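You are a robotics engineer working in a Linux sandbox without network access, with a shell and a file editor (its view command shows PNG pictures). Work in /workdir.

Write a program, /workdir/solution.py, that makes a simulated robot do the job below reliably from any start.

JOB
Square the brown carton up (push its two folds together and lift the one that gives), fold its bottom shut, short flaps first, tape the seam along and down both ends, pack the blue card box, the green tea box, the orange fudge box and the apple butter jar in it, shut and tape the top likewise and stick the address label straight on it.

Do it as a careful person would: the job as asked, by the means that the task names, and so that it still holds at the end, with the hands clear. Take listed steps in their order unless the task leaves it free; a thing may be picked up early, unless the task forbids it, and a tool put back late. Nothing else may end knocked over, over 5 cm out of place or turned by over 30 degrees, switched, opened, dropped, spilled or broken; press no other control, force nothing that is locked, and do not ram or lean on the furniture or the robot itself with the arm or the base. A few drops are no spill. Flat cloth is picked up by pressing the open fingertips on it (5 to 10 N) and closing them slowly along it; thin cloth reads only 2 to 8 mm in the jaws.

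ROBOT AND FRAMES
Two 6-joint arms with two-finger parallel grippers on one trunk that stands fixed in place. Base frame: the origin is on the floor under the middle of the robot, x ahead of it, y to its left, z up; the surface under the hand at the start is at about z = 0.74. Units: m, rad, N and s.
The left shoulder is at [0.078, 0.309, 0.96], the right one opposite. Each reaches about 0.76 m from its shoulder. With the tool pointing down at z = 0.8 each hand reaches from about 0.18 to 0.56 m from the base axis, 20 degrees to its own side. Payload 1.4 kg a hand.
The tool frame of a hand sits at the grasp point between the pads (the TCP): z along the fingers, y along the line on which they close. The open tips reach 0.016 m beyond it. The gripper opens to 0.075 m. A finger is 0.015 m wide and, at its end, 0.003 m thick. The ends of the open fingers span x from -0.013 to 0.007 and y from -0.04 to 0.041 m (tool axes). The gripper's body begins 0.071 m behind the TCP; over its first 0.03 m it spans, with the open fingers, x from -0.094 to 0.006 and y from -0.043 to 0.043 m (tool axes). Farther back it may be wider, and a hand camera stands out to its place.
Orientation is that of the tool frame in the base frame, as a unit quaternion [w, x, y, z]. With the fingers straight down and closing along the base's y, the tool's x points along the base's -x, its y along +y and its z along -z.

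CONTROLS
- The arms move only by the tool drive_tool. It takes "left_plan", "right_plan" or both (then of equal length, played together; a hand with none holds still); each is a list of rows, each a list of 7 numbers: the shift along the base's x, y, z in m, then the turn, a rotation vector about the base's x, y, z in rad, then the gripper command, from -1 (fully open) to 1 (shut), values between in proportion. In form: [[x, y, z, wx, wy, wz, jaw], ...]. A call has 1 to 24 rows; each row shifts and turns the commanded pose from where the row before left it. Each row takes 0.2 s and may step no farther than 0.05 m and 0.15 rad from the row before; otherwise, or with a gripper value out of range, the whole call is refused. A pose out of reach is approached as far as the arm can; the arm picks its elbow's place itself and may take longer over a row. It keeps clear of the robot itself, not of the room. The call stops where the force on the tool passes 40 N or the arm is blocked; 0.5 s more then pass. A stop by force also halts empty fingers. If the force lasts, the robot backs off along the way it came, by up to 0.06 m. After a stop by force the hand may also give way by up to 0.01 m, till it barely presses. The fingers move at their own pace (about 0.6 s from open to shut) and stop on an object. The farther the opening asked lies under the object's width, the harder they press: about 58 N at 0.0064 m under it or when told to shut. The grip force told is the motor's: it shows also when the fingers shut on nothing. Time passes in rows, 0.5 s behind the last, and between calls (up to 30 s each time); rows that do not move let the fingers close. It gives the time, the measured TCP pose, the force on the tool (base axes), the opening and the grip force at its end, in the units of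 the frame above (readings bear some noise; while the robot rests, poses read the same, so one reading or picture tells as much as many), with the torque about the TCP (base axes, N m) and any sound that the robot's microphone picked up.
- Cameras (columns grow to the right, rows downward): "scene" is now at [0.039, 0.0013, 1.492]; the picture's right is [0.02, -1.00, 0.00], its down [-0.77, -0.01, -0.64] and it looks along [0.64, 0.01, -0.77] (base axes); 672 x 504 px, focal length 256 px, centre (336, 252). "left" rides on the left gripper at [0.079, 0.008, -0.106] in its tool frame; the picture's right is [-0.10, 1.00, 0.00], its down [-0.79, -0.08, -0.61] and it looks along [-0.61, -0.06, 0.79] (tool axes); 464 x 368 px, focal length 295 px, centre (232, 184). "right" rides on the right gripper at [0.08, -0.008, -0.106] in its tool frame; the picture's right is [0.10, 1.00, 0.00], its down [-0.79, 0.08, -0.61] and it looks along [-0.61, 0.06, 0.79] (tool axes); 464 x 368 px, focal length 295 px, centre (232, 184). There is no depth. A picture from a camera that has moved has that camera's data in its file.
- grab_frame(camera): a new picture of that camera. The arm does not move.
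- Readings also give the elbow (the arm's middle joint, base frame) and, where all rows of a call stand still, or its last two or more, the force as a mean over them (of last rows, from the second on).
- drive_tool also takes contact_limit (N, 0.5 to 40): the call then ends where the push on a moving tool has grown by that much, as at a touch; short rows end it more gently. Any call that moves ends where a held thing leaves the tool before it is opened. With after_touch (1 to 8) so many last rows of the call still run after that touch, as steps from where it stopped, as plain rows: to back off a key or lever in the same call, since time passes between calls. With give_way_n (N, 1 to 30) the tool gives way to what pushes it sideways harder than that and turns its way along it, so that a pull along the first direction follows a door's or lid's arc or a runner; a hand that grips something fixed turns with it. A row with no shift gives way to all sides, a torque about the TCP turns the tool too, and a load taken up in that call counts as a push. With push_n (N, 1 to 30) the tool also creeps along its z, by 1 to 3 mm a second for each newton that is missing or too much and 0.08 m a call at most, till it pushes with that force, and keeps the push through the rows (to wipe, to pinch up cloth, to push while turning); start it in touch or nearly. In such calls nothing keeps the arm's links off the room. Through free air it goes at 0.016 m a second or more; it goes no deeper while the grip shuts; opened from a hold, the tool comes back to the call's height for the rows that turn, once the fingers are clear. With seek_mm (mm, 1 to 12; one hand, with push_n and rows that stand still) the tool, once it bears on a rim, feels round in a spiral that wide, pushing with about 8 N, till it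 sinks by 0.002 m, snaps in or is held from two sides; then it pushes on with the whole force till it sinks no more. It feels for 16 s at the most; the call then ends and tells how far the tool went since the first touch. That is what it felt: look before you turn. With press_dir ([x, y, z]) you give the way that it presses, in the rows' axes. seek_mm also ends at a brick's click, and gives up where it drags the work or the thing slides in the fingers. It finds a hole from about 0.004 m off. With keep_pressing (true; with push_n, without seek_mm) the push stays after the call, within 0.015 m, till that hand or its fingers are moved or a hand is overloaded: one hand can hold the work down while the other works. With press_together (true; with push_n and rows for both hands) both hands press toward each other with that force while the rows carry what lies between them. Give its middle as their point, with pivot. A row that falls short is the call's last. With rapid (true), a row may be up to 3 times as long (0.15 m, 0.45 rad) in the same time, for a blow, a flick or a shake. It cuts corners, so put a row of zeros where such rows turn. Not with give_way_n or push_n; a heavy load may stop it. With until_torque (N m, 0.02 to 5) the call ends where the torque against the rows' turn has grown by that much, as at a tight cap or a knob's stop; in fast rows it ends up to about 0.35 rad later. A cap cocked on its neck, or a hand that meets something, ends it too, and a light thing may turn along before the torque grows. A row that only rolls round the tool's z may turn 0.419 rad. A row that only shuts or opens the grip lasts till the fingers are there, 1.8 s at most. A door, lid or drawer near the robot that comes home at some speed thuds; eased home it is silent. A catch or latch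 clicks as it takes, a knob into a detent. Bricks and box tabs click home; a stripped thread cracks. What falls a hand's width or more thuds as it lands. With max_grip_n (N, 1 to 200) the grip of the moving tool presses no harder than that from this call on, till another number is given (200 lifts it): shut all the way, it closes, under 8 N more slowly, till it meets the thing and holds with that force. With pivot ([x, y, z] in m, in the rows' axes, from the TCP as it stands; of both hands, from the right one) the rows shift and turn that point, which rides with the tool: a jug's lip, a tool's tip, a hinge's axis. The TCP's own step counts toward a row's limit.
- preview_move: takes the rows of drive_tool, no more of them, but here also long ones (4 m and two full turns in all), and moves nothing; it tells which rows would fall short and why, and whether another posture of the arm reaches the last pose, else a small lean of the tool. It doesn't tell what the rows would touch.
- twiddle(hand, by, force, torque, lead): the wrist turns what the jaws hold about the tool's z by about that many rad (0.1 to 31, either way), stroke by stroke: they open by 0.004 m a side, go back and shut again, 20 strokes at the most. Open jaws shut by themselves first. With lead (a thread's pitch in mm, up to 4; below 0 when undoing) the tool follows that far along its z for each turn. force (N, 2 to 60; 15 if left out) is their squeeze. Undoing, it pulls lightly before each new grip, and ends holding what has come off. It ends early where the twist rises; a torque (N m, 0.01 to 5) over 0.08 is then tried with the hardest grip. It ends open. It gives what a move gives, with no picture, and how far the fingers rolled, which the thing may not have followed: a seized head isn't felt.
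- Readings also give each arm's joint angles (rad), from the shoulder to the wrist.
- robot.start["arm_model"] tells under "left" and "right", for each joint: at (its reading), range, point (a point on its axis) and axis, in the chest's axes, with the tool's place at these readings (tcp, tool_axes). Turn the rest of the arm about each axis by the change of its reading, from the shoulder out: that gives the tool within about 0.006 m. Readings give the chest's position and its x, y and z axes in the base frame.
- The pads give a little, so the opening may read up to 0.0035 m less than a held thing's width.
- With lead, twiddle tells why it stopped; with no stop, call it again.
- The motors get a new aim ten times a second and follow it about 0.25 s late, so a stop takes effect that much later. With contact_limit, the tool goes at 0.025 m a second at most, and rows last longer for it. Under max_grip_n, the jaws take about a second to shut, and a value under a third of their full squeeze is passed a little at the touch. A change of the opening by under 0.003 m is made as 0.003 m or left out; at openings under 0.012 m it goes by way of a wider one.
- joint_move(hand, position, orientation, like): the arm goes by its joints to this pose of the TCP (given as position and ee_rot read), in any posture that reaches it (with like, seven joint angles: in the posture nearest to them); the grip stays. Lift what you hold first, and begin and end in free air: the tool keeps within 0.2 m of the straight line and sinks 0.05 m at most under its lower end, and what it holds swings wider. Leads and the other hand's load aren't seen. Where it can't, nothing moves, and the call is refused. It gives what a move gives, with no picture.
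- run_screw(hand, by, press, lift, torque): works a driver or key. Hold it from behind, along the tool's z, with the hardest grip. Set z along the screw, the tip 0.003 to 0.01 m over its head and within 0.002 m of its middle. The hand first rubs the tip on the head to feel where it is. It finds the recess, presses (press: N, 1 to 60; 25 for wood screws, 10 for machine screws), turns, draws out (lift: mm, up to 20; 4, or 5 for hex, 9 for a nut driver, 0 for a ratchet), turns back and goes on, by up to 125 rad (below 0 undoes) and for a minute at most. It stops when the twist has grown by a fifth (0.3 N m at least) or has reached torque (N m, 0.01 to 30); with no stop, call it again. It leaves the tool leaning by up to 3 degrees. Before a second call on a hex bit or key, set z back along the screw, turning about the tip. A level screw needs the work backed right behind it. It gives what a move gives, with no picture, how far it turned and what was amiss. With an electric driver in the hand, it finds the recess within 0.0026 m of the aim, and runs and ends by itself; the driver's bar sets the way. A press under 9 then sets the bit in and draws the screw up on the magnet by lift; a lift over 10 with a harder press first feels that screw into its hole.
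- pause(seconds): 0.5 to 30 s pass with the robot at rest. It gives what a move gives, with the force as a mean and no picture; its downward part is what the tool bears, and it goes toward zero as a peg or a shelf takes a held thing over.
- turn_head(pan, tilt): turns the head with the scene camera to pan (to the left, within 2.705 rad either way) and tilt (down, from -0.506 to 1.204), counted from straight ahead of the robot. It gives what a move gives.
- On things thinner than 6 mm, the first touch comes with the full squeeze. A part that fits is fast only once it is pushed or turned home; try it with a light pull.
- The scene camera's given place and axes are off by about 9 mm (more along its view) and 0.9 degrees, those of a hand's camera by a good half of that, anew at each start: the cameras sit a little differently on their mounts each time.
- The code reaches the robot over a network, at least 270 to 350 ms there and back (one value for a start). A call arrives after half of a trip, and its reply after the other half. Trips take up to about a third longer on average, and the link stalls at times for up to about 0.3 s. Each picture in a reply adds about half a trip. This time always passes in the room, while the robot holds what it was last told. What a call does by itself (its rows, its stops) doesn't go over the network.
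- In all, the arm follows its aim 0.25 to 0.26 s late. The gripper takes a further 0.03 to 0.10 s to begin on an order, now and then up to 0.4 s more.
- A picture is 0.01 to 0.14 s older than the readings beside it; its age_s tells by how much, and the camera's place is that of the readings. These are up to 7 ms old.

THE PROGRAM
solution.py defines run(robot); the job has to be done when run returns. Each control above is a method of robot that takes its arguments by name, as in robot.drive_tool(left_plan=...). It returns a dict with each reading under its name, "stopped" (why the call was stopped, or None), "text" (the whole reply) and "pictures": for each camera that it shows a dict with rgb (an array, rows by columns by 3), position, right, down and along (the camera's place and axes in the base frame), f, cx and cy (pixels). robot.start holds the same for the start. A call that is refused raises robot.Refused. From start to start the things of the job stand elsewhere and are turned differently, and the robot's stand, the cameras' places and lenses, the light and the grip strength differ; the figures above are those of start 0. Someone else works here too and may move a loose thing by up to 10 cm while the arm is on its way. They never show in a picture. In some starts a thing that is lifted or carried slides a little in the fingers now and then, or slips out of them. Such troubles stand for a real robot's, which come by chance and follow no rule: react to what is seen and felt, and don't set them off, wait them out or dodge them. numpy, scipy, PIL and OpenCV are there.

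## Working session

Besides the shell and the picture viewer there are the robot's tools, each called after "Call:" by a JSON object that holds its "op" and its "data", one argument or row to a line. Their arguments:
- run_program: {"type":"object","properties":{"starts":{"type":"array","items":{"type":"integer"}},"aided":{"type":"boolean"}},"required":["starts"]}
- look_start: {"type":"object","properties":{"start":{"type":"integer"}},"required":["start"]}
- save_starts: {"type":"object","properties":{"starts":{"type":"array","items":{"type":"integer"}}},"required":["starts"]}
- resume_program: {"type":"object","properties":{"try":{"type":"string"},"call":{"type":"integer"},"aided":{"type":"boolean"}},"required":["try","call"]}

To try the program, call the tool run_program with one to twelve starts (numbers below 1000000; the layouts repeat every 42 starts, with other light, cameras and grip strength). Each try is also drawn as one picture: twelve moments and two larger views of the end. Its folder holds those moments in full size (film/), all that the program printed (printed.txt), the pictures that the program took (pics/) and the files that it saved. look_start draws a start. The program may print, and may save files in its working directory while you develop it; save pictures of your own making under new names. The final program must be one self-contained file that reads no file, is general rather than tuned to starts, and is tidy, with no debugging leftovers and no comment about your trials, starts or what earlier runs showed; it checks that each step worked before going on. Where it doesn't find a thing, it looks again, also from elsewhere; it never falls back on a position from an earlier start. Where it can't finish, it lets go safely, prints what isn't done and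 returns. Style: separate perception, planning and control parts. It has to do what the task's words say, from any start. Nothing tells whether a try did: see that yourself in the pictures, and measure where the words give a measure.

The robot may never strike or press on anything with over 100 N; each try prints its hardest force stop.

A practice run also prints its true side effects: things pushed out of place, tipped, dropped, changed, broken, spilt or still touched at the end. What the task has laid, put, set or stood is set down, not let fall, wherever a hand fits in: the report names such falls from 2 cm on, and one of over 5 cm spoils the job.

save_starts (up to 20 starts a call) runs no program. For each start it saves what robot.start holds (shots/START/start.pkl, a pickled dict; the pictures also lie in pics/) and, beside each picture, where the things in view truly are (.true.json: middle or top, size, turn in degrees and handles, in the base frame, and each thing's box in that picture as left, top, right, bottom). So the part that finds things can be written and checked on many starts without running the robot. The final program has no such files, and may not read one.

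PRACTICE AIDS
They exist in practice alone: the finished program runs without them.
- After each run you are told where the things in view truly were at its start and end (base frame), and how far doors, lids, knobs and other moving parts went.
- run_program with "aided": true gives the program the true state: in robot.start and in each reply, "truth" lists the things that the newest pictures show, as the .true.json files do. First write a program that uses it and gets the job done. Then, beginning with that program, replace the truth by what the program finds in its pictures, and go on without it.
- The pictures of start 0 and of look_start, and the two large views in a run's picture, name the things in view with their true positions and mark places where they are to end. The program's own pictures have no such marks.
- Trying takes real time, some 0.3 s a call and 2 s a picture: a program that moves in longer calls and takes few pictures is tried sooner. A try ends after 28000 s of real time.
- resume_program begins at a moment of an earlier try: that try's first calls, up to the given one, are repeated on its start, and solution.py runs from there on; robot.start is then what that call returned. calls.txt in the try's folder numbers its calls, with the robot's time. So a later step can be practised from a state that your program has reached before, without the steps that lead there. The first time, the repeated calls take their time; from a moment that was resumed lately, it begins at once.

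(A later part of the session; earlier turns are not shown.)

```bash
cd /workdir && cat src/80_job.py
```

```text
# ======================================================================================
# The job
# ======================================================================================

class Job:
    """The steps of the job. Each looks, acts and checks, and can be begun again after a setback."""

    TRIES = 12
    SQUARE = 83                         # the least angle between the walls that will do
    GOODS_GRIP, LABEL_GRIP = 12, 20
    HALF_FOLDED = 25                    # the angle guessed for a flap that has got away from the finger
    ROOMY, MOST_PUSH = 0.64, 0.036      # how far off the leaflet should stand, and how far it may be pushed

    def __init__(self, robot):
        self.driver = Driver(robot)
        self.eye = Eye(self.driver)
        self.scene = self.first_scene = self.places = None
        self.wall_taped = False                 # the right wall, where the strip begins, can't be seen
        self.sprung = {}                        # angles to which the flaps go back if the hands let go
        self.carried = {}                       # for a hand: what it carries, and the paths to put that back

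    def steps(self):
        return {'check the arms against the camera': self.calibrate,
                'find the things': self.survey,
                'make room': self.make_room,
                'square the carton': self.square,
                'stand it bottom up': lambda: self.stand(self.places.upturned),
                'lay the tape gun ready': self.ready_gun,
                'fold the bottom shut': lambda: self.fold(self.places.upturned),
                'tape the bottom': self.tape,
                'lay it on its side': self.tumble,
                'stand it upright': lambda: self.stand(self.places.upright),
                **{f'pack the {name}': lambda name=name: self.pack(name) for name in STOWAGE},
                'fold the top shut': lambda: self.fold(self.places.upright),
                'tape the top': self.tape,
                'stick the label on': self.label,
                'put the tape gun back': self.return_gun}

    def run(self):
        names = list(self.steps())
        for name, step in self.steps().items():
            if not self.attempt(name, step):
                print('Not done: ' + '; '.join(names[names.index(name):]) + '.')
                return
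        self.park()
        print('The carton is packed, taped and labelled.')

    def attempt(self, name, step):
        """Try a step till it works. An arm that has just fallen short keeps farther from the robot."""
        shortfalls = []
        for _ in range(self.TRIES):
            for arm in ARMS:
                arm.caution = 0.005 * shortfalls.count(arm.name)
            try:
                step()
                return True
            except Setback as setback:
                print(f'Trying to {name}: {setback}.')
                shortfalls = shortfalls + [setback.side] if isinstance(setback, Shortfall) else []
                LEFT.caution = RIGHT.caution = 0
                self.recover()
        return False

    def recover(self):
        """Put down what the hands hold, let go and get clear."""
        if self.sprung:
            self.sprung, self.scene.carton = {}, replace(self.scene.carton, **self.sprung)
        for action in (self.let_go, self.back_off, self.put_down, self.park):
            for arm in ARMS:
                try:
                    action(arm)
                except Setback as setback:
                    print(f'Getting the {arm.name} hand clear: {setback}.')

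    def let_go(self, arm):
        """Stop pushing, and open jaws that pinch something which is not being carried."""
        driver = self.driver
        driver.relax(arm)
        if arm in self.carried and not self.holds(arm, self.carried[arm][0]):
            lost = self.carried.pop(arm)[0]
            driver.unload(arm)
            if isinstance(lost, Good):
                self.scene.goods[lost.name] = lost.fallen()
        if arm not in self.carried and driver.key[arm].gaps[0] == 0 and driver.gap(arm) > 0.001:
            driver.grip(arm, min(driver.gap(arm) + 0.03, OPEN))

    def back_off(self, arm):
        driver = self.driver
        if not driver.is_parked(arm):
            driver.follow(plan_retreat(driver.here(arm), self.room().beside(driver.here(other(arm)))), step=0.015)

    def room(self, *without):
        carried = [thing for thing, _, _ in self.carried.values()]
        return self.scene.room(*without, *carried) if self.scene else UNKNOWN_ROOM

    def park(self, *arms):
        for arm in arms or (RIGHT, LEFT):
            if not self.driver.is_parked(arm):
                self.go(posture(arm, Arm.PARKED))

    def go(self, *paths):
        for path in paths:
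            self.driver.travel(path, self.room())

    def look(self, *shapes, **free):
        """Find the carton with the arms out of the way."""
        self.park()
        return self.eye.carton(shapes or [self.scene.carton], **free)

    def calibrate(self):
        self.park()
        self.eye.calibrate()

    def survey(self):
        self.scene = self.eye.survey()
        self.first_scene = replace(self.scene)

    # ---- Carrying ----

    def holds(self, arm, thing):
        return abs(self.driver.gap(arm) - thing.width) < 0.008

    def straddle(self, thing, take):
        """Bring the open jaws round a thing. They are centred on a good partly by the hand's camera."""
        driver, arm, closing = self.driver, take.arm, take.turns[-1][:, 1] * (1, 1, 0)
        is_good = isinstance(thing, Good)
        self.go(take)
        off = np.clip(self.eye.confirm(thing, arm if is_good else None) @ closing, -0.012, 0.012)
        for aside in 0.5 * is_good * off + np.copysign(0.006, off) * V(0, 1, -1):
            driver.follow(take.shifted(aside * closing), step=0.012, every=4, steer=[arm], guard=0.03)
            if length(driver.error(arm)) < 0.014:
                driver.settle(arm)
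            if length(driver.error(arm)) < 0.009:
                return
            driver.relax(arm)
        raise Setback(f'a finger has landed on the {thing.name}')

    def pick_up(self, thing, take, lift, force):
        driver, arm = self.driver, take.arm
        self.straddle(thing, take)
        for _ in range(3):              # a thing that is met askew takes time to turn square
            if driver.grip(arm, 0, force) < thing.width + 0.003:
                break
        if not self.holds(arm, thing):
            if isinstance(thing, Good) and self.holds(arm, thing.rolled()):
                self.scene.goods[thing.name] = thing.rolled()
            raise Setback(f'the {thing.name} is not in the jaws as it should be')
        self.carried[arm] = thing, lift[:1] + replace(take[-1:], gaps=0, held=lift.held), take[::-1]
        driver.relax(arm)
        if isinstance(thing, Gun):
            driver.load[arm] = Gun.WEIGHT, driver.pose(arm).local(thing.frame.place(Gun.CENTRE))
        driver.follow(lift)
        if not self.holds(arm, thing):
            raise Setback(f'the {thing.name} has slipped')

    def put_down(self, arm, *paths):
        """Set down what a hand carries, at the end of the given way or else where it was taken."""
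        driver = self.driver
        if arm not in self.carried:
            return
        thing, *back = self.carried[arm]
        lower, leave = paths or back
        if length(driver.where(arm, NIL) - lower.tcp()[0]) > 0.03:
            self.go(lower)
        driver.follow(lower.shifted(0.004 * UP), step=0.012, every=4, steer=[arm], guard=0.03 * isinstance(thing, Good))
        driver.settle(arm, within=0.012)        # this presses a gun flat that has tipped in the jaws
        driver.follow(replace(lower[-1:], pushes=downward(4)), step=0.004)
        driver.unload(arm)
        driver.relax(arm)
        del self.carried[arm]
        driver.grip(arm, leave.gaps[0])
        driver.follow(leave[1:], step=0.015)

    def move(self, good, target, plan):
        take, lift, lower, leave = plan
        self.pick_up(good, take, lift, self.GOODS_GRIP)
        self.go(lower)
        self.put_down(take.arm, lower, leave)
        self.scene.goods[good.name] = target
        self.park()
        self.scene.goods[good.name] = self.eye.thing(target)

    def slide_gun(self, target):
        driver, scene = self.driver, self.scene
        self.park()
        gun = scene.gun = self.eye.thing(scene.gun)
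        if gun.is_near(target, 0.02, 6):
            return
        take, slide, leave = plan_gun_slide(gun, target, self.room(gun))
        self.straddle(gun, take)
        driver.grip(RIGHT, 0)
        if not self.holds(RIGHT, gun):
            driver.grip(RIGHT, GUN_GAP)
            raise Setback('the tape gun is not in the jaws')
        driver.follow(slide, step=0.012, every=6, steer=[RIGHT])
        driver.relax(RIGHT)
        driver.grip(RIGHT, GUN_GAP)
        driver.follow(leave[1:])
        scene.gun = target
        self.park()
        gun = scene.gun = self.eye.thing(target)
        if not gun.is_near(target, 0.03, 12):
            raise Setback('the tape gun is not at its place')

    def return_gun(self):
        self.slide_gun(plan_gun_return(self.scene.gun, self.first_scene.gun, self.room(self.scene.gun)))

    def clear(self, needed, *but):
        """Move the goods that stand where space is needed or where the hands will not get at them later."""
        scene, goods, carton = self.scene, self.scene.goods, self.places.upright
        for name in sorted(goods, key=lambda name: -goods[name].y):
            good = goods[name]
            if good not in but and (in_the_way(good, needed) or not is_feasible(plan_fetching, good, scene, carton)):
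                self.park()
                good = goods[name] = self.search(good)
                self.move(good, *plan_clearing(good, scene, needed, carton))

    def push_leaflet(self):
        """Push the leaflet back by a little, if that is worth it and can be done."""
        driver, scene = self.driver, self.scene
        self.park()
        scene.leaflet, scene.brown_print = self.eye.leaflet(scene.table)
        leaflet, room = scene.leaflet, self.room(scene.leaflet)
        distance = min(self.ROOMY, self.first_scene.leaflet.x + self.MOST_PUSH) - leaflet.x
        if distance < 0.01 or not is_feasible(plan_push, leaflet, distance, room):
            return
        meet, push = plan_push(leaflet, distance, room)
        self.go(meet)
        driver.follow(meet)
        driver.settle(meet.arm)
        driver.follow(push[:1], step=0.005, every=3, steer=[meet.arm], guard=0.03)
        driver.relax(meet.arm)
        driver.follow(push[1:])
        self.park()
        scene.leaflet, scene.brown_print = self.eye.leaflet(scene.table)

    def make_room(self):
        scene = self.scene
        if not self.places:
            self.push_leaflet()
            self.places = choose_places(scene)
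        self.clear(self.places.needed)
        self.look()
        scene.gun = self.eye.thing(scene.gun, self.eye.latest)
        try:
            target = plan_gun_clearing(scene, self.places)
        except Setback:                         # the carton may lie in the gun's way
            self.place_flat(scene.carton)
            target = plan_gun_clearing(scene, self.places)
        if target is not scene.gun:
            self.slide_gun(target)

    def ready_gun(self):
        """Bring the gun to where it can be taken up, and draw it nearer first if its handle is too far off."""
        driver, scene = self.driver, self.scene
        for _ in range(3):
            self.park()
            gun = scene.gun = self.eye.thing(scene.gun)
            with suppress(Setback):
                target = plan_gun_parking(scene, self.places.sealing, self.places.upturned)
                break
            behind, pull = plan_gun_pull(gun, self.room(gun))
            self.go(behind)
            self.eye.confirm(gun)
            driver.follow(behind, step=0.012, every=4, steer=[RIGHT], guard=0.02)
            driver.follow(pull, step=0.008)
        else:
            raise Setback('the tape gun is out of reach')
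        if target is not gun:
            self.slide_gun(target)

    # ---- Erecting ----

    def drag(self, flat, paths):
        """Slide the flat carton under the fingertips."""
        driver, arms = self.driver, [path.arm for path in paths]
        self.go(*paths)
        self.eye.confirm(flat)
        driver.follow(*[path[:2] for path in paths], step=0.015, every=3, steer=arms)
        driver.follow(*[path[2:-2] for path in paths], step=0.008, every=3, press=arms)
        driver.follow(*[path[[-3] * 3] for path in paths], every=1, press=arms)
        driver.relax(*arms)
        driver.follow(*[path[-1:] for path in paths])

    def place_flat(self, flat):
        """Bring the carton to its place for squaring, as far as can be, and tell where it has got to."""
        for _ in range(3):
            target = replace(self.places.flat, shear=flat.shear)
            if flat.shear > 40:
                break
            if flat.is_near(target, 0.018, 5):
                if is_feasible(plan_squaring, flat, self.room(flat)):
                    break
                x, y, _ = flat.toward(target, 1.5).origin       # the soft arms swallow part of a short drag
                target = replace(target, x=x, y=y)
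            try:
                plan = plan_drag(flat, target, self.room(flat))
            except Setback:
                break
            self.drag(flat, plan.paths)
            flat = self.look(target, flat)
        return flat

    def look_opened(self):
        """Find the lying carton, however far it has opened."""
        carton = self.look(*[replace(self.scene.carton, shear=shear) for shear in (2, 45, 90)], shear=4)
        if carton.shear < 6:
            carton = self.scene.carton = replace(carton, shear=2)
        return carton

    def pin(self, flat, land, nudge, pin, leave):
        """Feel for the table, then for the ledge by which the lower flap juts out, and press on that.

        Tell by how much the ledge is off the planned one.
        """
        driver, amends = self.driver, NIL
        for _ in range(4):
            driver.follow(land[:2], step=0.01, every=3, steer=[LEFT])
            driver.follow(land[2:], step=0.003)
            table = driver.where(LEFT)[2]
            shift = amends + (table - TABLE_Z + 0.0005) * UP
            driver.follow(nudge[:1].shifted(shift), step=0.004)
            driver.follow(nudge[1:].shifted(shift), step=0.004, every=1, steer=[LEFT])
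            shift = shift - driver.error(LEFT) * (1, 1, 0)
            driver.follow(pin.shifted(shift), step=0.004)
            layers = round((driver.where(LEFT)[2] - table) / (Carton.CARD + 0.0004) + 0.15)
            if layers == 1:
                return shift
            amends = amends + (flat.frame.along(0.006, 0, 0.002) if layers < 1 else -0.002 * UP)
            driver.relax(LEFT)
            driver.follow(leave[:2].shifted(shift), step=0.01)
< truncated lines 332-362 >
...room(tube))
        self.go(enter)
        self.eye.confirm(tube)
        driver.follow(enter, step=0.012, every=3, steer=[LEFT], guard=0.015)
        driver.follow(hook, step=0.015)
        driver.follow(pinch)
        driver.grip(LEFT, 0)
        driver.follow(carry, step=0.015, every=6, steer=[LEFT], guard=0.04)
        driver.follow(land, step=0.008, every=5, steer=[LEFT], guard=0.04)
        driver.relax(LEFT)
        driver.grip(LEFT, OPEN)
        driver.follow(leave, step=0.015)
        self.scene.carton = replace(target, shear=tube.shear)
        if not self.look(self.scene.carton, tube, **({} if tube.tail_shut else dict(shear=2))).standing:
            raise Setback('the carton does not stand')

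    def clamp(self, plan):
        """Take the carton by its ends through a plan's moves."""
        driver = self.driver
        clamps, moves, releases = (plan.paths[i::3] for i in range(3))
        self.go(*clamps)
        self.eye.confirm(self.scene.carton)
        driver.follow(*[path[:2] for path in clamps], step=0.015)
        driver.settle(*ARMS)
        driver.follow(*[path[2:] for path in clamps], step=0.006)
        driver.follow(*moves, step=0.008)
        driver.follow(*releases, step=0.01)

    def tumble(self):
        carton = self.look()
        target, _ = plan_turning(carton, self.places.upright, self.scene.table, self.room(carton))
        self.clamp(plan_tumble(carton, target, self.room(carton)))
        self.scene.carton = target
        if self.look(target, carton).standing:
            raise Setback('the carton has not gone over')

    # ---- Sealing ----

    def steady(self, target):
        """Hold the open carton at its place with the right hand; tell the way to let go of it."""
        driver, carton = self.driver, self.scene.carton
        target = carton.moved_to(target)
        take, slide, turn, leave = plan_steadying(carton, target, self.room(carton))
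        self.go(take)
        self.eye.confirm(carton)
        driver.follow(take, step=0.012, every=3, steer=[RIGHT], guard=0.015)
        driver.settle(RIGHT)
        if not 0.001 < driver.grip(RIGHT, 0) < 0.007:
            raise Setback('the flap is not in the jaws')
        driver.follow(slide, step=0.01, every=6, steer=[RIGHT])
        driver.follow(turn, step=0.012, every=4, steer=[RIGHT])
        self.sprung['right'] = 20
        self.eye.carton([steadied(target)])
        return leave

    def folded(self, **sprung):
        self.sprung.update(sprung)
        self.scene.carton = replace(self.scene.carton, **dict.fromkeys(sprung, 90))

    def bend(self, name, path):
        """Push a flap over; if that fails, it is left part way."""
        self.sprung[name] = self.HALF_FOLDED
        self.driver.bear(path)

    def fold_short_flaps(self, place):
        """The left hand is left holding its flap down; the right one stays down by itself."""
        driver, scene = self.driver, self.scene
        let_go = self.steady(place) if scene.carton.left < 45 else None
        left_in, left_fold, left_hold, right_in, right_fold, overbend, right_out = plan_short_flaps(
            scene.carton, self.room(scene.carton), driver.here(RIGHT))
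        self.go(left_in)
        driver.follow(left_in, step=0.015)
        driver.settle(LEFT, within=0.002)
        self.bend('left', left_fold)
        self.folded(left=66)
        driver.follow(left_hold, step=0.004, guard=0.03)
        if let_go:
            driver.relax(RIGHT)
            driver.follow(let_go, step=0.008)
        if scene.carton.right < 90:
            self.go(right_in)
            driver.follow(right_in, step=0.015)
            self.bend('right', right_fold)
            driver.follow(overbend, step=0.014, every=1, steer=[RIGHT], guard=0.035)
            driver.settle(RIGHT, within=0.004, tries=3)
            driver.pause(8)
            self.folded(right=90)
            driver.relax(RIGHT)
            driver.follow(right_out)
            self.park(RIGHT)
        self.eye.carton([scene.carton])

    def fold_near_flap(self, way_in, fold):
        self.go(way_in)
        self.eye.confirm(self.scene.carton)
        self.driver.follow(way_in, step=0.015)
        self.bend('near', fold)
        self.folded(left=90, near=SPRUNG)

    def crease_near_flap(self):
        driver, carton = self.driver, self.scene.carton
        way_in, fold, _, way_out = plan_near_flap(carton, self.room(carton), driver.here(LEFT))
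        self.fold_near_flap(way_in, fold)
        driver.relax(RIGHT)
        driver.follow(way_out)
        self.scene.carton = replace(self.scene.carton, near=SPRUNG)
        self.park(RIGHT)
        self.eye.carton([self.scene.carton])

    def fold_long_flaps(self):
        """The left hand is left holding both down."""
        driver, carton = self.driver, self.scene.carton
        near_in, near_fold, near_hold, near_out, far_in, far_fold, hold = plan_long_flaps(
            carton, self.room(carton), driver.here(LEFT))
        if driver.is_parked(LEFT):
            self.go(far_in)
        self.fold_near_flap(near_in, near_fold)
        driver.follow(near_hold, step=0.004, every=2, press=[RIGHT])
        driver.relax(LEFT)
        driver.follow(far_in, step=0.012, every=3, steer=[LEFT])
        self.bend('far', far_fold)
        self.folded(far=SPRUNG)
        driver.follow(hold, step=0.004, every=2, press=[LEFT], guard=0.025)
        driver.relax(RIGHT)
        driver.follow(near_out)

    def realign(self):
        """Bring a half shut carton back to its place if it cannot be sealed where it has got to."""
        carton, room = self.scene.carton, self.room(self.scene.carton)
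        place = self.places.upright if carton.tail_shut else self.places.upturned
        if (carton.near >= 45 and is_feasible(plan_shifting, carton, place, room)
                and not is_feasible(plan_sealing, place.moved_to(carton), self.scene.table, room)):
            self.clamp(plan_shifting(carton, place, room))
            self.scene.carton = carton.moved_to(place)
            self.look()

    def fold(self, place):
        carton, self.wall_taped = self.scene.carton, False
        carton = self.look(*[replace(carton, **{name: angle}) for name in SHUT for angle in (0, self.HALF_FOLDED, 50)
                             if getattr(carton, name) == self.HALF_FOLDED])
        self.realign()
        if carton.near < 45:
            self.fold_short_flaps(place)
            self.crease_near_flap()
        self.fold_long_flaps()
        self.check_shut()

    def check_shut(self):
        self.park(RIGHT)
        if not is_shut(self.eye.view(), self.scene.carton):
            self.sprung['far'] = self.HALF_FOLDED
            raise Setback('the far flap is not down')

    def hold_flaps(self, carton):
        """Press the folded flaps down again."""
        driver = self.driver
        hold, = plan_holding(carton, self.room(carton))
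        self.go(hold)
        self.eye.confirm(carton)
        driver.follow(hold[:2], step=0.012)
        driver.settle(LEFT)
        driver.follow(hold[2:], step=0.005)
        self.folded(near=SPRUNG, far=SPRUNG)
        driver.follow(hold[[-1] * 2], every=1, press=[LEFT])
        self.check_shut()

    def is_sealed(self):
        scene = self.scene
        shut = replace(self.look(scene.carton, replace(scene.carton, **SHUT)), **SHUT)
        if self.wall_taped and is_taped(self.eye.latest, shut):
            scene.carton = shut
        return scene.carton is shut

    def tape(self):
        driver, scene = self.driver, self.scene
        if not self.sprung:
            self.ready_gun()
            if scene.carton.far < 45:
                self.fold(scene.carton)
            elif self.is_sealed():
                return
            else:
                self.realign()
                self.hold_flaps(scene.carton)
        view = self.eye.view()
        carton, gun = self.eye.carton([scene.carton], view), self.eye.thing(scene.gun, view)
        scene.gun = gun
        take, lift = plan_gun_lift(gun, self.room(gun))
        room = self.room(gun, carton)
        showing = plan_taping(carton, GUN_GRASP, room).paths[0]
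        self.pick_up(gun, take, lift, 200)
        self.go(showing)
        self.roll_tape(plan_taping(carton, self.eye.gun_grasp(view), room))
        self.put_down(RIGHT)
        if not self.is_sealed():
            raise Setback('the tape has not stuck all the way')

    def roll(self, path, **options):
        steering = {'press' if path.pushes.any() else 'steer': [RIGHT]}
        self.driver.follow(path, step=0.007, every=2, **steering, **options)

    def roll_wall(self, path, **options):
        """Lest the carton slide, the left hand bears down harder and takes up half of the push."""
        driver, hold = self.driver, self.driver.key[LEFT]
        driver.follow(replace(hold, pushes=downward(24) - path.pushes[0] / 2))
        driver.heard.clear()
        self.roll(path, **options)
        driver.relax(RIGHT)
        driver.follow(hold)

    def begin_strip(self, start, touch, wall):
        """Roll up the right wall till the tape is heard to stick; it rips off the roll as it does.

        Tell how far off its path the roller has met the wall, and how far the carton has slid since.
        """
        driver, inward, rips = self.driver, self.scene.carton.frame.axes[:, 1], 0
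        for harder, enough in ((1, 2), (1.25, 2), (1.5, 1)):
            driver.follow(start, step=0.012, every=3, steer=[RIGHT])
            driver.follow(touch, every=1, press=[RIGHT])
            felt = driver.felt(RIGHT)
            self.roll_wall(replace(wall, pushes=harder * wall.pushes).shifted(felt))
            slid = max(0, (driver.where(RIGHT, wall.spot) - wall.points[-1] - felt) @ inward - 0.005) * inward
            rips += driver.heard['rip'] - driver.heard['snap']
            if rips >= enough or length(slid) > 0.01:
                break
        self.wall_taped |= rips > 0
        return felt, slid

    def roll_tape(self, plan):
        """Lay one strip. The roller feels for the first wall and the top, since the gun is long and the wrist soft."""
        driver = self.driver
        approach, touch, wall, corner, first, second, over, down, leave, press = plan
        driver.follow(approach, step=0.012, every=3, steer=[RIGHT])
        self.eye.confirm(self.scene.carton)
        felt, slid = self.begin_strip(approach[-1:], touch, wall)
        felt, press = felt + slid, press.shifted(slid)
        self.scene.carton = replace(self.scene.carton, x=self.scene.carton.x + slid[0], y=self.scene.carton.y + slid[1])
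        self.roll(corner.shifted(felt))
        self.roll(first.shifted(felt), guard=0.035)
        self.sprung = {}
        driver.relax(LEFT)
        self.back_off(LEFT)
        self.go(press)
        driver.follow(press, step=0.008)
        self.roll(second.shifted(felt), guard=0.035)
        felt = felt + driver.felt(RIGHT)
        self.roll(over.shifted(felt))
        self.roll_wall(down.shifted(felt), until='snap')
        driver.follow(leave.shifted(slid), step=0.015)
        driver.relax(LEFT)
        driver.follow(press[:1])

    # ---- Packing and labelling ----

    def peek(self, thing):
        """A view from close above a thing's place, by the right hand's camera."""
        self.go(*plan_peek(thing.frame.origin, self.room()))
        view = self.eye.hand_view(RIGHT)
        self.park(RIGHT)
        return view

    def search(self, good):
        """Where a good is on the table; it may be hard to see, or have rolled over."""
        for shape, look in itertools.product((good, good.rolled()), (self.eye.view, lambda: self.peek(good))):
            with suppress(Setback):
                return self.eye.thing(shape, look())
        raise Setback(f'the {good.name} is not to be seen')

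    def locate(self, good):
        """Where a good is on the table, or None if it is in the carton."""
        try:
            return self.search(good)
        except Setback:
            if not is_packed(self.peek(self.scene.carton), good, self.scene.carton):
                raise

    def fetch(self, good):
        """Bring a good to where the right hand can take it, and tell where it has got to."""
        try:
            passing = plan_passing(good, self.scene)
        except Setback:
            self.clear(stage(self.scene.table), good)
            passing = plan_passing(good, self.scene)
        self.move(good, *passing)
        return self.scene.goods[good.name]

    def pack(self, name):
        scene, carton = self.scene, self.look()
        good = scene.goods[name] = self.locate(scene.goods[name])
        if good:
            try:
                plan = plan_packing(good, carton, self.room(good, carton))
            except Setback:
                good = self.fetch(good)
                plan = plan_packing(good, carton, self.room(good, carton))
            take, lift, way_in, way_out = plan
            self.pick_up(good, take, lift, self.GOODS_GRIP)
            self.go(way_in)
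            self.eye.confirm(carton)
            self.put_down(RIGHT, way_in, way_out)
            if not (isinstance(good, FallenJar) or is_packed(self.eye.hand_view(RIGHT), good, carton)):
                raise Setback(f'the {name} is not in the carton')
        del scene.goods[name]

    def lay_label(self, carton):
        driver, scene = self.driver, self.scene
        feeder = scene.feeder = self.eye.thing(scene.feeder)
        loaded = top_light(self.eye.latest, feeder)
        if loaded < 0.6:
            raise Setback('the label is not to be seen')
        take, draw, lay, leave, dab = plan_labelling(feeder, carton, self.room(feeder, carton))
        self.go(take)
        self.eye.confirm(feeder)
        self.eye.confirm(carton)
        driver.follow(take[:2])
        driver.settle(LEFT)
        driver.follow(take[2:], step=0.008, every=2, steer=[LEFT], guard=0.015)
        driver.grip(LEFT, 0, self.LABEL_GRIP)
        driver.follow(draw, step=0.01)
        self.go(lay)
        if top_light(self.eye.view(), feeder) > 0.85 * loaded:
            raise Setback('the label has stayed on the feeder')
        driver.follow(lay, step=0.008, every=2, steer=[LEFT])
        self.go(dab)
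        driver.follow(dab[:4], step=0.008)
        driver.grip(LEFT, leave.gaps[0])
        driver.follow(leave, step=0.01)
        driver.follow(dab[4:], step=0.01)

    def label(self):
        carton = self.look()
        if not find_label(self.eye.latest, carton):
            self.lay_label(carton)
            carton = self.look()
        label = find_label(self.eye.latest, carton)
        if not label:
            raise Setback('the label is not on the carton')
        dabs, = plan_smoothing(label, carton, self.room(carton))
        self.go(dabs)
        self.eye.confirm(carton)
        self.driver.follow(dabs, step=0.012)
        if abs(label.yaw - carton.yaw) > 8:
            print('The label is not quite straight.')


def run(robot):
    Job(robot).run()
```

```bash
cd /workdir && sed -n 328,366p src/80_job.py; cat src/75_eye.py; grep -n "def showing_postures" -A32 src/60_scripts.py; grep -n "def plan_raising" -A52 src/60_scripts.py
```

```text
                return shift
            amends = amends + (flat.frame.along(0.006, 0, 0.002) if layers < 1 else -0.002 * UP)
            driver.relax(LEFT)
            driver.follow(leave[:2].shifted(shift), step=0.01)
        raise Setback('the fingertip does not find the lower flap')

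    def square(self):
        driver = self.driver
        flat = self.place_flat(self.look_opened() if self.scene.carton.shear > 2 else self.look())
        if flat.shear > self.SQUARE:
            return
        land, nudge, pin, leave, meet, arc, back = plan_squaring(flat, self.room(flat))
        self.go(land, meet)
        self.eye.confirm(flat)
        pinned = self.pin(flat, land, nudge, pin, leave)
        along, across = flat.frame.axes.T[:2]
        ahead = (NUDGE + pinned @ along) * along
        driver.follow(meet[:3].shifted(ahead), step=0.01, every=3, steer=[RIGHT])
        driver.follow(meet[3:].shifted(ahead), step=0.003)
        slid = 0.002 - driver.error(RIGHT) @ across
        if slid > 0.024:
            raise Setback('the carton slides away')
        self.scene.carton = replace(flat, shear=90)
        driver.bear(arc.shifted(ahead + slid * across), guard=0.035, keep=1)
        driver.pause(15)
        driver.relax(RIGHT)
        driver.follow(back.shifted(ahead + slid * across))
        driver.relax(LEFT)
        driver.follow(leave.shifted(pinned), step=0.01)
        if self.look_opened().shear < self.SQUARE:
            raise Setback('the carton is not square')

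    def stand(self, target):
        driver, tube = self.driver, self.look()
        enter, hook, pinch, carry, land, leave = plan_raising(tube, target, self.room(tube))
        self.go(enter)
        self.eye.confirm(tube)
        driver.follow(enter, step=0.012, every=3, steer=[LEFT], guard=0.015)
        driver.follow(hook, step=0.015)
class Eye:
    """Takes the pictures and keeps the scene up to date."""

    HEAD = ((0, 1.05), (-0.4, 0.95), (0.4, 0.95))

    def __init__(self, driver):
        self.driver = driver
        self.calibration = Calibration()
        self.scene = self.head = self.latest = None
        self.doubted = {}
        self.whites = {'scene': [], 'left': [], 'right': []}

    def picture(self, camera):
        return self.driver.call('grab_frame', camera=camera)['pictures'][camera]

    def balanced(self, name, camera, picture):
        """A view whose colours go by the table's in all pictures of the named camera so far."""
        rgb = np.asarray(picture['rgb'])
        self.whites[name].append(table_colour(camera, rgb))
        return View(camera, rgb, np.median(self.whites[name], 0))

    def view(self, head=HEAD[0]):
        """A new view by the scene camera, in which the robot counts as not seen."""
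        if head != self.head:
            self.driver.call('turn_head', pan=head[0], tilt=head[1])
            self.head = head
        picture = self.picture('scene')
        self.mount = Camera.of(picture)
        view = self.latest = self.balanced('scene', self.calibration.camera(self.mount), picture)
        view.hidden |= view.mask([PLATFORM.corners()], 2)
        for arm in ARMS:
            view.hide(*arm.balls(self.driver.joints(arm), self.driver.gap(arm)))
        return view

    def hand_view(self, arm):
        picture = self.picture(arm.name)
        camera, read, true = Camera.of(picture), self.driver.read_pose(arm), self.driver.pose(arm)
        camera = replace(camera, origin=true.place(read.local(camera.origin)), axes=true.axes @ read.axes.T @ camera.axes)
        view = self.balanced(arm.name, camera, picture)
        centres, radii = arm.balls(self.driver.joints(arm), self.driver.gap(arm))
        view.hide(centres[:len(HAND) - 5], radii[:len(HAND) - 5] - 0.004)
        return view

    def find(self, name, finder, view):
        """What the finder finds in the given view or, failing that, in new ones."""
        for head in (None, *self.HEAD):
            if thing := finder(self.view(head) if head else view):
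                return thing
        raise Setback(f'the {name} is not to be seen')

    def calibrate(self):
        """Show each fingertip to the scene camera in the postures that tell most."""
        driver, calibration, empty = self.driver, self.calibration, self.view()
        table = self.find('table', find_table, empty)
        leaflet = self.leaflet(table, empty)[0]
        room = Room([table.frame.box((0, -0.7, 0), (0.7, 0.7, 0.075)), *leaflet.boxes()], [])
        empty.hidden |= ~empty.mask(table.hulls())
        for arm in ARMS:
            postures, seen = showing_postures(arm, empty, room.beside(driver.here(other(arm)))), 0
            while seen < 8 and len(postures):
                joints = postures[np.linalg.det(calibration.doubt(self.mount, arm, postures)).argmax()]
                postures = postures[length(postures - joints) > 0.4]
                driver.travel(posture(arm, joints), room)
                view, sighting = self.view(), (self.mount, arm, driver.joints(arm))
                reach = int(3.5 * np.sqrt(calibration.doubt(*sighting).diagonal().max())) + 2
                if (pixel := find_fingertip(view, empty, driver.pose(arm), reach)) is not None:
                    calibration.add(pixel, *sighting)
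                    seen += 1
            driver.travel(posture(arm, Arm.PARKED), room)

    def survey(self):
        view = self.view()
        table = self.find('table', find_table, view)
        scene = self.scene = Scene(table, *self.leaflet(table, view))
        scene.feeder = self.thing(Feeder(0, 0, 0), view)
        scene.gun = self.thing(Gun(0, 0, 0), view)
        for good in GOODS:
            scene.goods[good.name] = self.thing(good, view)
        self.carton([Carton(0.45, -0.15, 0)], view=view)
        return scene

    def leaflet(self, table, view=None):
        """The leaflet, and the points on it that look like card."""
        leaflet = self.find('leaflet', lambda view: find_leaflet(view, table), view or self.view())
        return leaflet, brown_print(self.latest, leaflet)

    def thing(self, thing, view=None):
        """Where a good, the feeder or the gun is now."""
        return self.find(thing.name, lambda view: find_thing(view, self.scene, thing), view or self.view())

    def carton(self, shapes, view=None, **free):
        self.scene.carton = self.find('carton', lambda view: find_carton(view, self.scene, shapes, free),
                                      view or self.view())
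        return self.scene.carton

    def confirm(self, thing, arm=None):
        """Make sure, with the hands at it, that a thing has not been moved, and tell how far off it seems.

        This goes by a hand's camera if one is named. A doubt is not raised again about a thing that a
        clear look has since found at the same place.
        """
        view, most = (self.hand_view(arm), 0.018) if arm else (self.view(), 0.014)
        seen, before = find_again(view, self.scene, thing), self.doubted.pop(thing.name, None)
        moved = not seen or length(seen.points() - thing.points()).max() > most
        if moved and not (before and before.apart(thing) < 0.005):
            self.doubted[thing.name] = thing
            raise Setback(f'the {thing.name} seems to have been moved')
        return (seen or thing).frame.origin - thing.frame.origin

    def gun_grasp(self, before):
        """The right tool's frame in that of the gun that it holds."""
        gun = find_held_gun(self.view(), before, HeldGun(self.driver.pose(RIGHT), GUN_GRASP))
        if not gun:
            raise Setback('the tape gun is not to be seen in the hand')
        return gun.grasp


12:def showing_postures(arm, view, room):
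13-    """Postures in which the shut fingers' tip is seen, clear of the arm, against a plain ground."""
14-    random = np.random.default_rng(0)
15-    tips = random.uniform((0.24, -0.2, 0.86), (0.52, 0.42, 1.0), (12000, 3)) * (1, arm.side, 1) + (0, -0.1, 0)
16-    turns = Rotation.random(len(tips), random).as_matrix()
17-    joints, margin = arm.solve(tips - turns @ TIP, turns)
18-    fine = (margin > 0.15) & (turns[:, 2, 2] < 0) & view.plain()[view.pixels(tips)]
19-    joints, rays = joints[fine], (view.origin - tips[fine]) / length(view.origin - tips[fine])[:, None]
20-    centres, radii = arm.balls(joints)
21-    apart = length(np.cross(centres - tips[fine, None], rays[:, None])) - radii
22-    return joints[(apart[:, FINGER_BALLS:].min(1) > 0.022) & (room.clearance(arm, joints) > 0.04)]
23-
24-
25-def plan_retreat(here, room):
26-    """A short, straight way into the open that comes no nearer to anything."""
27-    back, up, near, distance = choices((0, 0.5, 1), (0.2, 1), (0, 0.5), (0.06, 0.11, 0.16))
28-    ways = vectors(-near, 0, up) - back[..., None] * here.turns[0][:, 2]
29-    path = here.shifted(ways * (distance * np.linspace(0, 1, 6) / length(ways))[..., None])
30-    joints, margin = path.joints()
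31-    clear = room.solid().clearance(here.arm, joints, here.gaps[0], here.held)
32-    costs = (0.04 * distance[:, 0] + 2 * (clear[:, 0] - clear.min(1)) + np.maximum(0.05 - clear[:, -1], 0)
33-             + 0.002 * np.abs(back - up + near)[:, 0] + np.maximum(0.03 - margin[:, 1:].min(1), 0))
34-    return path[costs.argmin(), -1:]
35-
36-
37-def tilted(lean, left=0.0, roll=0.0):
38-    """Tool axes: straight down, rolled, then tilted to point to the left and away from the robot."""
39-    return Ry(-lean) @ Rx(left) @ Rz(roll) @ DOWN
40-
41-
42-def downward(force):
43-    return vectors(0, 0, -np.asarray(force))
44-
126:def plan_raising(tube, target, room, first=28):
127-    """The left hand hooks the upper lead flap of the lying carton, pinches it and stands the carton on its tail."""
128-    tail = Carton.WALL / 2 + (0.002 if tube.tail_shut else Carton.FLAP)
129-    long, high = tail + Carton.WALL / 2 + Carton.FLAP, Carton.WIDE + Carton.CARD
130-    askew, last, along = choices((0, 25, 38, 50), (88, 81), (0, 0.04))
131-    hinge = vectors(Carton.FLAP - long, along, high - Carton.CARD / 2)
132-    turn = Rz(-askew) @ tilted(90, 0, -90)
133-
134-    def tipped(angles, shares, lift=0.0):
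135-        """Frames on the edge on which the carton stands."""
136-        frames = tube.toward(target, shares)
137-        return frames.child(vectors(tail * (1 - shares) - high / 2 * shares, 0, lift), Ry(angles))
138-
139-    def slack(angles):
140-        """The lift that keeps the tail off the table even if it lags."""
141-        lagging = np.clip(heading(V(high, long, 0)), angles - 16, angles)
142-        return 0.008 + long * (sind(lagging) - sind(angles)) + high * (cosd(lagging) - cosd(angles))
143-
144-    def phase(angles, shares, lift=0.0, over=0.0, back=0.0, gap=OPEN):
145-        """The hand tips from its first to its last pitch; beyond that the flap bends."""
146-        edge = tipped(angles, shares, lift).place(hinge) + tipped(np.minimum(angles, last), shares).along(-Carton.FLAP, 0, 0)
147-        points = vectors(0.012, 0, over) - np.asarray(back)[..., None] * turn[..., 2]
148-        return room, Path(LEFT, points, turn, gap, spot=NIL).within(Frame(edge, tipped(np.clip(angles, first, last), shares).axes))
149-    parts = np.linspace(0, 1, 7)
150-    gaps = np.interp(parts, (0, 0.5, 1), (OPEN, 0.022, 0.014))      # narrow before the carton topples by itself
151-    rising, shares = first + (last - first) * parts, sind(90 * parts)
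152-    plan = choose((askew / 55) ** 2 + (88 - last) / 7 + 12 * along,
153-                  phase(0, 0, over=V(0.02, 0.025), back=V(0.06, 0)),
154-                  phase(first * parts, 0, over=gaps / 2 - 0.0015, gap=gaps),
155-                  phase(first, 0, over=0.002, gap=0),
156-                  phase(rising, shares, slack(rising), gap=0),
157-                  phase(last + (90 - last) * parts, 1, slack(last) * (1 - parts) - 0.006 * parts, gap=0),
158-                  phase(90, 1, over=0.012, back=V(0, 0.045)))
159-    body = tube.frame.child(V(tail, 0, 0)).local(tube.points())
160-    return plan + sweep(room, tipped(np.r_[first / 2, first + (90 - first) * parts], np.r_[0, shares]).place(body[:, None]))
161-
162-
163-def plan_ends(frames, room, rise=0.05):
164-    """Clamp the carton's end walls between the edges of the outer pads and take it through frames."""
165-    plan = Plan()
166-    first, last = (Frame(frames.origin[i], frames.axes[i]) for i in (0, -1))
167-    for arm in ARMS:
168-        inward, lean, askew = choices((35, 28, 42), range(-10, 61, 10), (0, -10, -20))
169-
170-        def phase(frame, out, up=0.0, force=0.0):
171-            return room, Path(arm, vectors(0, arm.side * (Carton.LONG / 2 + 0.0018 + out), up),
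172-                              Rz(askew) @ tilted(lean, -arm.side * inward), OPEN,
173-                              vectors(0, -arm.side * force, 0.13 * force), (0, arm.side * OPEN / 2, 0.014)).within(frame)
174-        plan += choose((inward - 35) ** 2 / 100 + (lean / 70) ** 2 - askew / 3,
175-                       phase(first, V(0.03, 0.015, 0, 0), V(rise, 0, 0, 0), V(0, 0, 0, 5)),
176-                       phase(frames, 0, 0, 5),
177-                       phase(last, V(0, 0.015, 0.03), V(0, 0, rise)))
178-        room = room.beside(plan.paths[1])
```

```bash
cd /workdir && cut -c1-220 runs/113_start174/log.txt | head -70; echo ------; cut -c1-220 runs/113_start117/log.txt | head -40
```

```text
# check the arms against the camera 0 0s
# find the things 49 142s
 C 421 -266 -8 ly s2 [0 0 0 0]  ~ -2,-3,0 
# make room 50 142s
 h 55 apple  r 5 x9
 h 75 blue c l -1 x1
 C 421 -266 -8 ly s2 [0 0 0 0]  ~ -1,-3,0 
# square the carton 110 295s
 C 421 -266 -8 ly s2 [0 0 0 0]  ~ -1,-2,1 
Trying to square the carton: the right hand met something.
 C 474 -208 -25 ly s14 [0 1 0 0]  ~ 0,2,1 s14
 C 437 -277 -9 ly s14 [0 0 0 0] res32 ~ -4,5,-3 
 C 458 -278 -16 ly s1 [0 0 0 0] res8 ~ -1,-3,1 s1
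Trying to square the carton: the carton is not square.
 C 458 -278 -16 ly s2 [0 0 0 0]  ~ -1,-2,1 
 C 431 -271 -9 ly s2 [0 0 0 0]  ~ -1,-2,1 
 C 449 -272 -15 ly s94 [0 2 0 0]  ~ -2,-0,-0 s94
# stand it bottom up 428 826s
 C 449 -272 -15 ly s94 [0 2 0 0]  ~ -2,-0,-0 
Trying to stand it bottom up: there is no room to move the thing.
 C 449 -272 -15 ly s94 [0 2 0 0]  ~ -2,-0,-0 
Trying to stand it bottom up: there is no room to move the thing.
 C 449 -272 -15 ly s94 [0 2 0 0]  ~ -2,-0,-0 
Trying to stand it bottom up: there is no room to move the thing.
 C 449 -272 -15 ly s94 [0 2 0 0]  ~ -2,-0,-0 
Trying to stand it bottom up: there is no room to move the thing.
 C 449 -272 -15 ly s94 [0 2 0 0]  ~ -2,-0,-0 
Trying to stand it bottom up: there is no room to move the thing.
 C 449 -272 -15 ly s94 [0 2 0 0]  ~ -2,-0,-0 
Trying to stand it bottom up: there is no room to move the thing.
 C 449 -272 -15 ly s94 [0 2 0 0]  ~ -2,-0,-0 
Trying to stand it bottom up: there is no room to move the thing.
 C 449 -272 -15 ly s94 [0 2 0 0]  ~ -2,-0,-0 
Trying to stand it bottom up: there is no room to move the thing.
 C 449 -272 -15 ly s94 [0 2 0 0]  ~ -2,-0,-0 
Trying to stand it bottom up: there is no room to move the thing.
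 C 449 -272 -15 ly s94 [0 2 0 0]  ~ -2,-0,-0 
Trying to stand it bottom up: there is no room to move the thing.
 C 449 -272 -15 ly s94 [0 2 0 0]  ~ -2,-0,-0 
Trying to stand it bottom up: there is no room to move the thing.
 C 449 -272 -15 ly s94 [0 2 0 0]  ~ -2,-0,-0 
Trying to stand it bottom up: there is no room to move the thing.
Not done: stand it bottom up; lay the tape gun ready; fold the bottom shut; tape the bottom; lay it on its side; stand it upright; pack the blue card box; pack the green tea box; pack the orange fudge box; pack the apple
------
# check the arms against the camera 0 0s
["right hand out of reach, approached as far as the arm can: row 12 (row 12: the arm would meet the robot's body; short by 0.004 m and 0.052 rad)"]
Trying to check the arms against the camera: the right arm fell short.
["left hand out of reach, approached as far as the arm can: row 15 (row 15: the arm would meet the robot's body; short by 0.011 m and 0.017 rad)"]
Trying to check the arms against the camera: the left arm fell short.
["left hand out of reach, approached as far as the arm can: row 6 (row 6: the arm would meet the robot's body; short by 0.009 m and 0.07 rad)"]
Trying to check the arms against the camera: the left arm fell short.
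["left hand out of reach, approached as far as the arm can: row 8 (row 8: the arm would meet the robot's body; short by 0.008 m and 0.07 rad)"]
Trying to check the arms against the camera: the left arm fell short.
["left hand out of reach, approached as far as the arm can: row 1 (row 1: the arm would meet the robot's body; short by 0.012 m and 0.052 rad)"]
Trying to check the arms against the camera: the left arm fell short.
["left hand out of reach, approached as far as the arm can: row 1 (row 1: the arm would meet the robot's body; short by 0.016 m and 0.07 rad)"]
Trying to check the arms against the camera: the left arm fell short.
# find the things 138 381s
 C 355 -166 3 ly s2 [0 0 0 0]  ~ -1,1,1 
# make room 139 381s
 h 155 apple  l 0 x0
 c 174 orange MOVED 2,1,2 
Trying to make room: moved.
 h 183 orange l -2 x8
 C 355 -166 3 ly s2 [0 0 0 0]  ~ -1,1,1 
# square the carton 204 546s
 C 355 -166 3 ly s2 [0 0 0 0]  ~ -1,1,1 
 C 441 -157 0 ly s2 [0 0 0 0]  ~ -2,1,-0 
 C 456 -155 -2 ly s93 [0 0 0 0]  ~ -2,2,-0 s93
# stand it bottom up 299 715s
 C 456 -155 -2 ly s93 [0 0 0 0]  ~ -2,2,-0 
 C 435 -107 38 up s88 [0 0 0 0]  ~ -2,2,0 s88
# lay the tape gun ready 322 767s
# fold the bottom shut 339 795s
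 C 435 -107 38 up s88 [0 0 0 0]  ~ -2,2,-0 
 C 436 -113 40 up s89 [-0 38 1 0]  ~ 1,-1,1 
 C 439 -111 41 up s88 [-0 95 -1 111]  ~ -1,2,-0 
 C 438 -110 42 up s88 [46 95 -1 112]  ~ -1,1,0 
# tape the bottom 461 994s
 C 436 -110 41 up s88 [90 95 90 90]  ~ -3,0,1 
 grasp 5.0 -3.0
 C 435 -108 41 up s90 [90 90 90 90]  ~ 1,-2,0 
# lay it on its side 548 1143s
 C 435 -108 41 up s90 [90 90 90 90]  ~ 1,-2,0 
```

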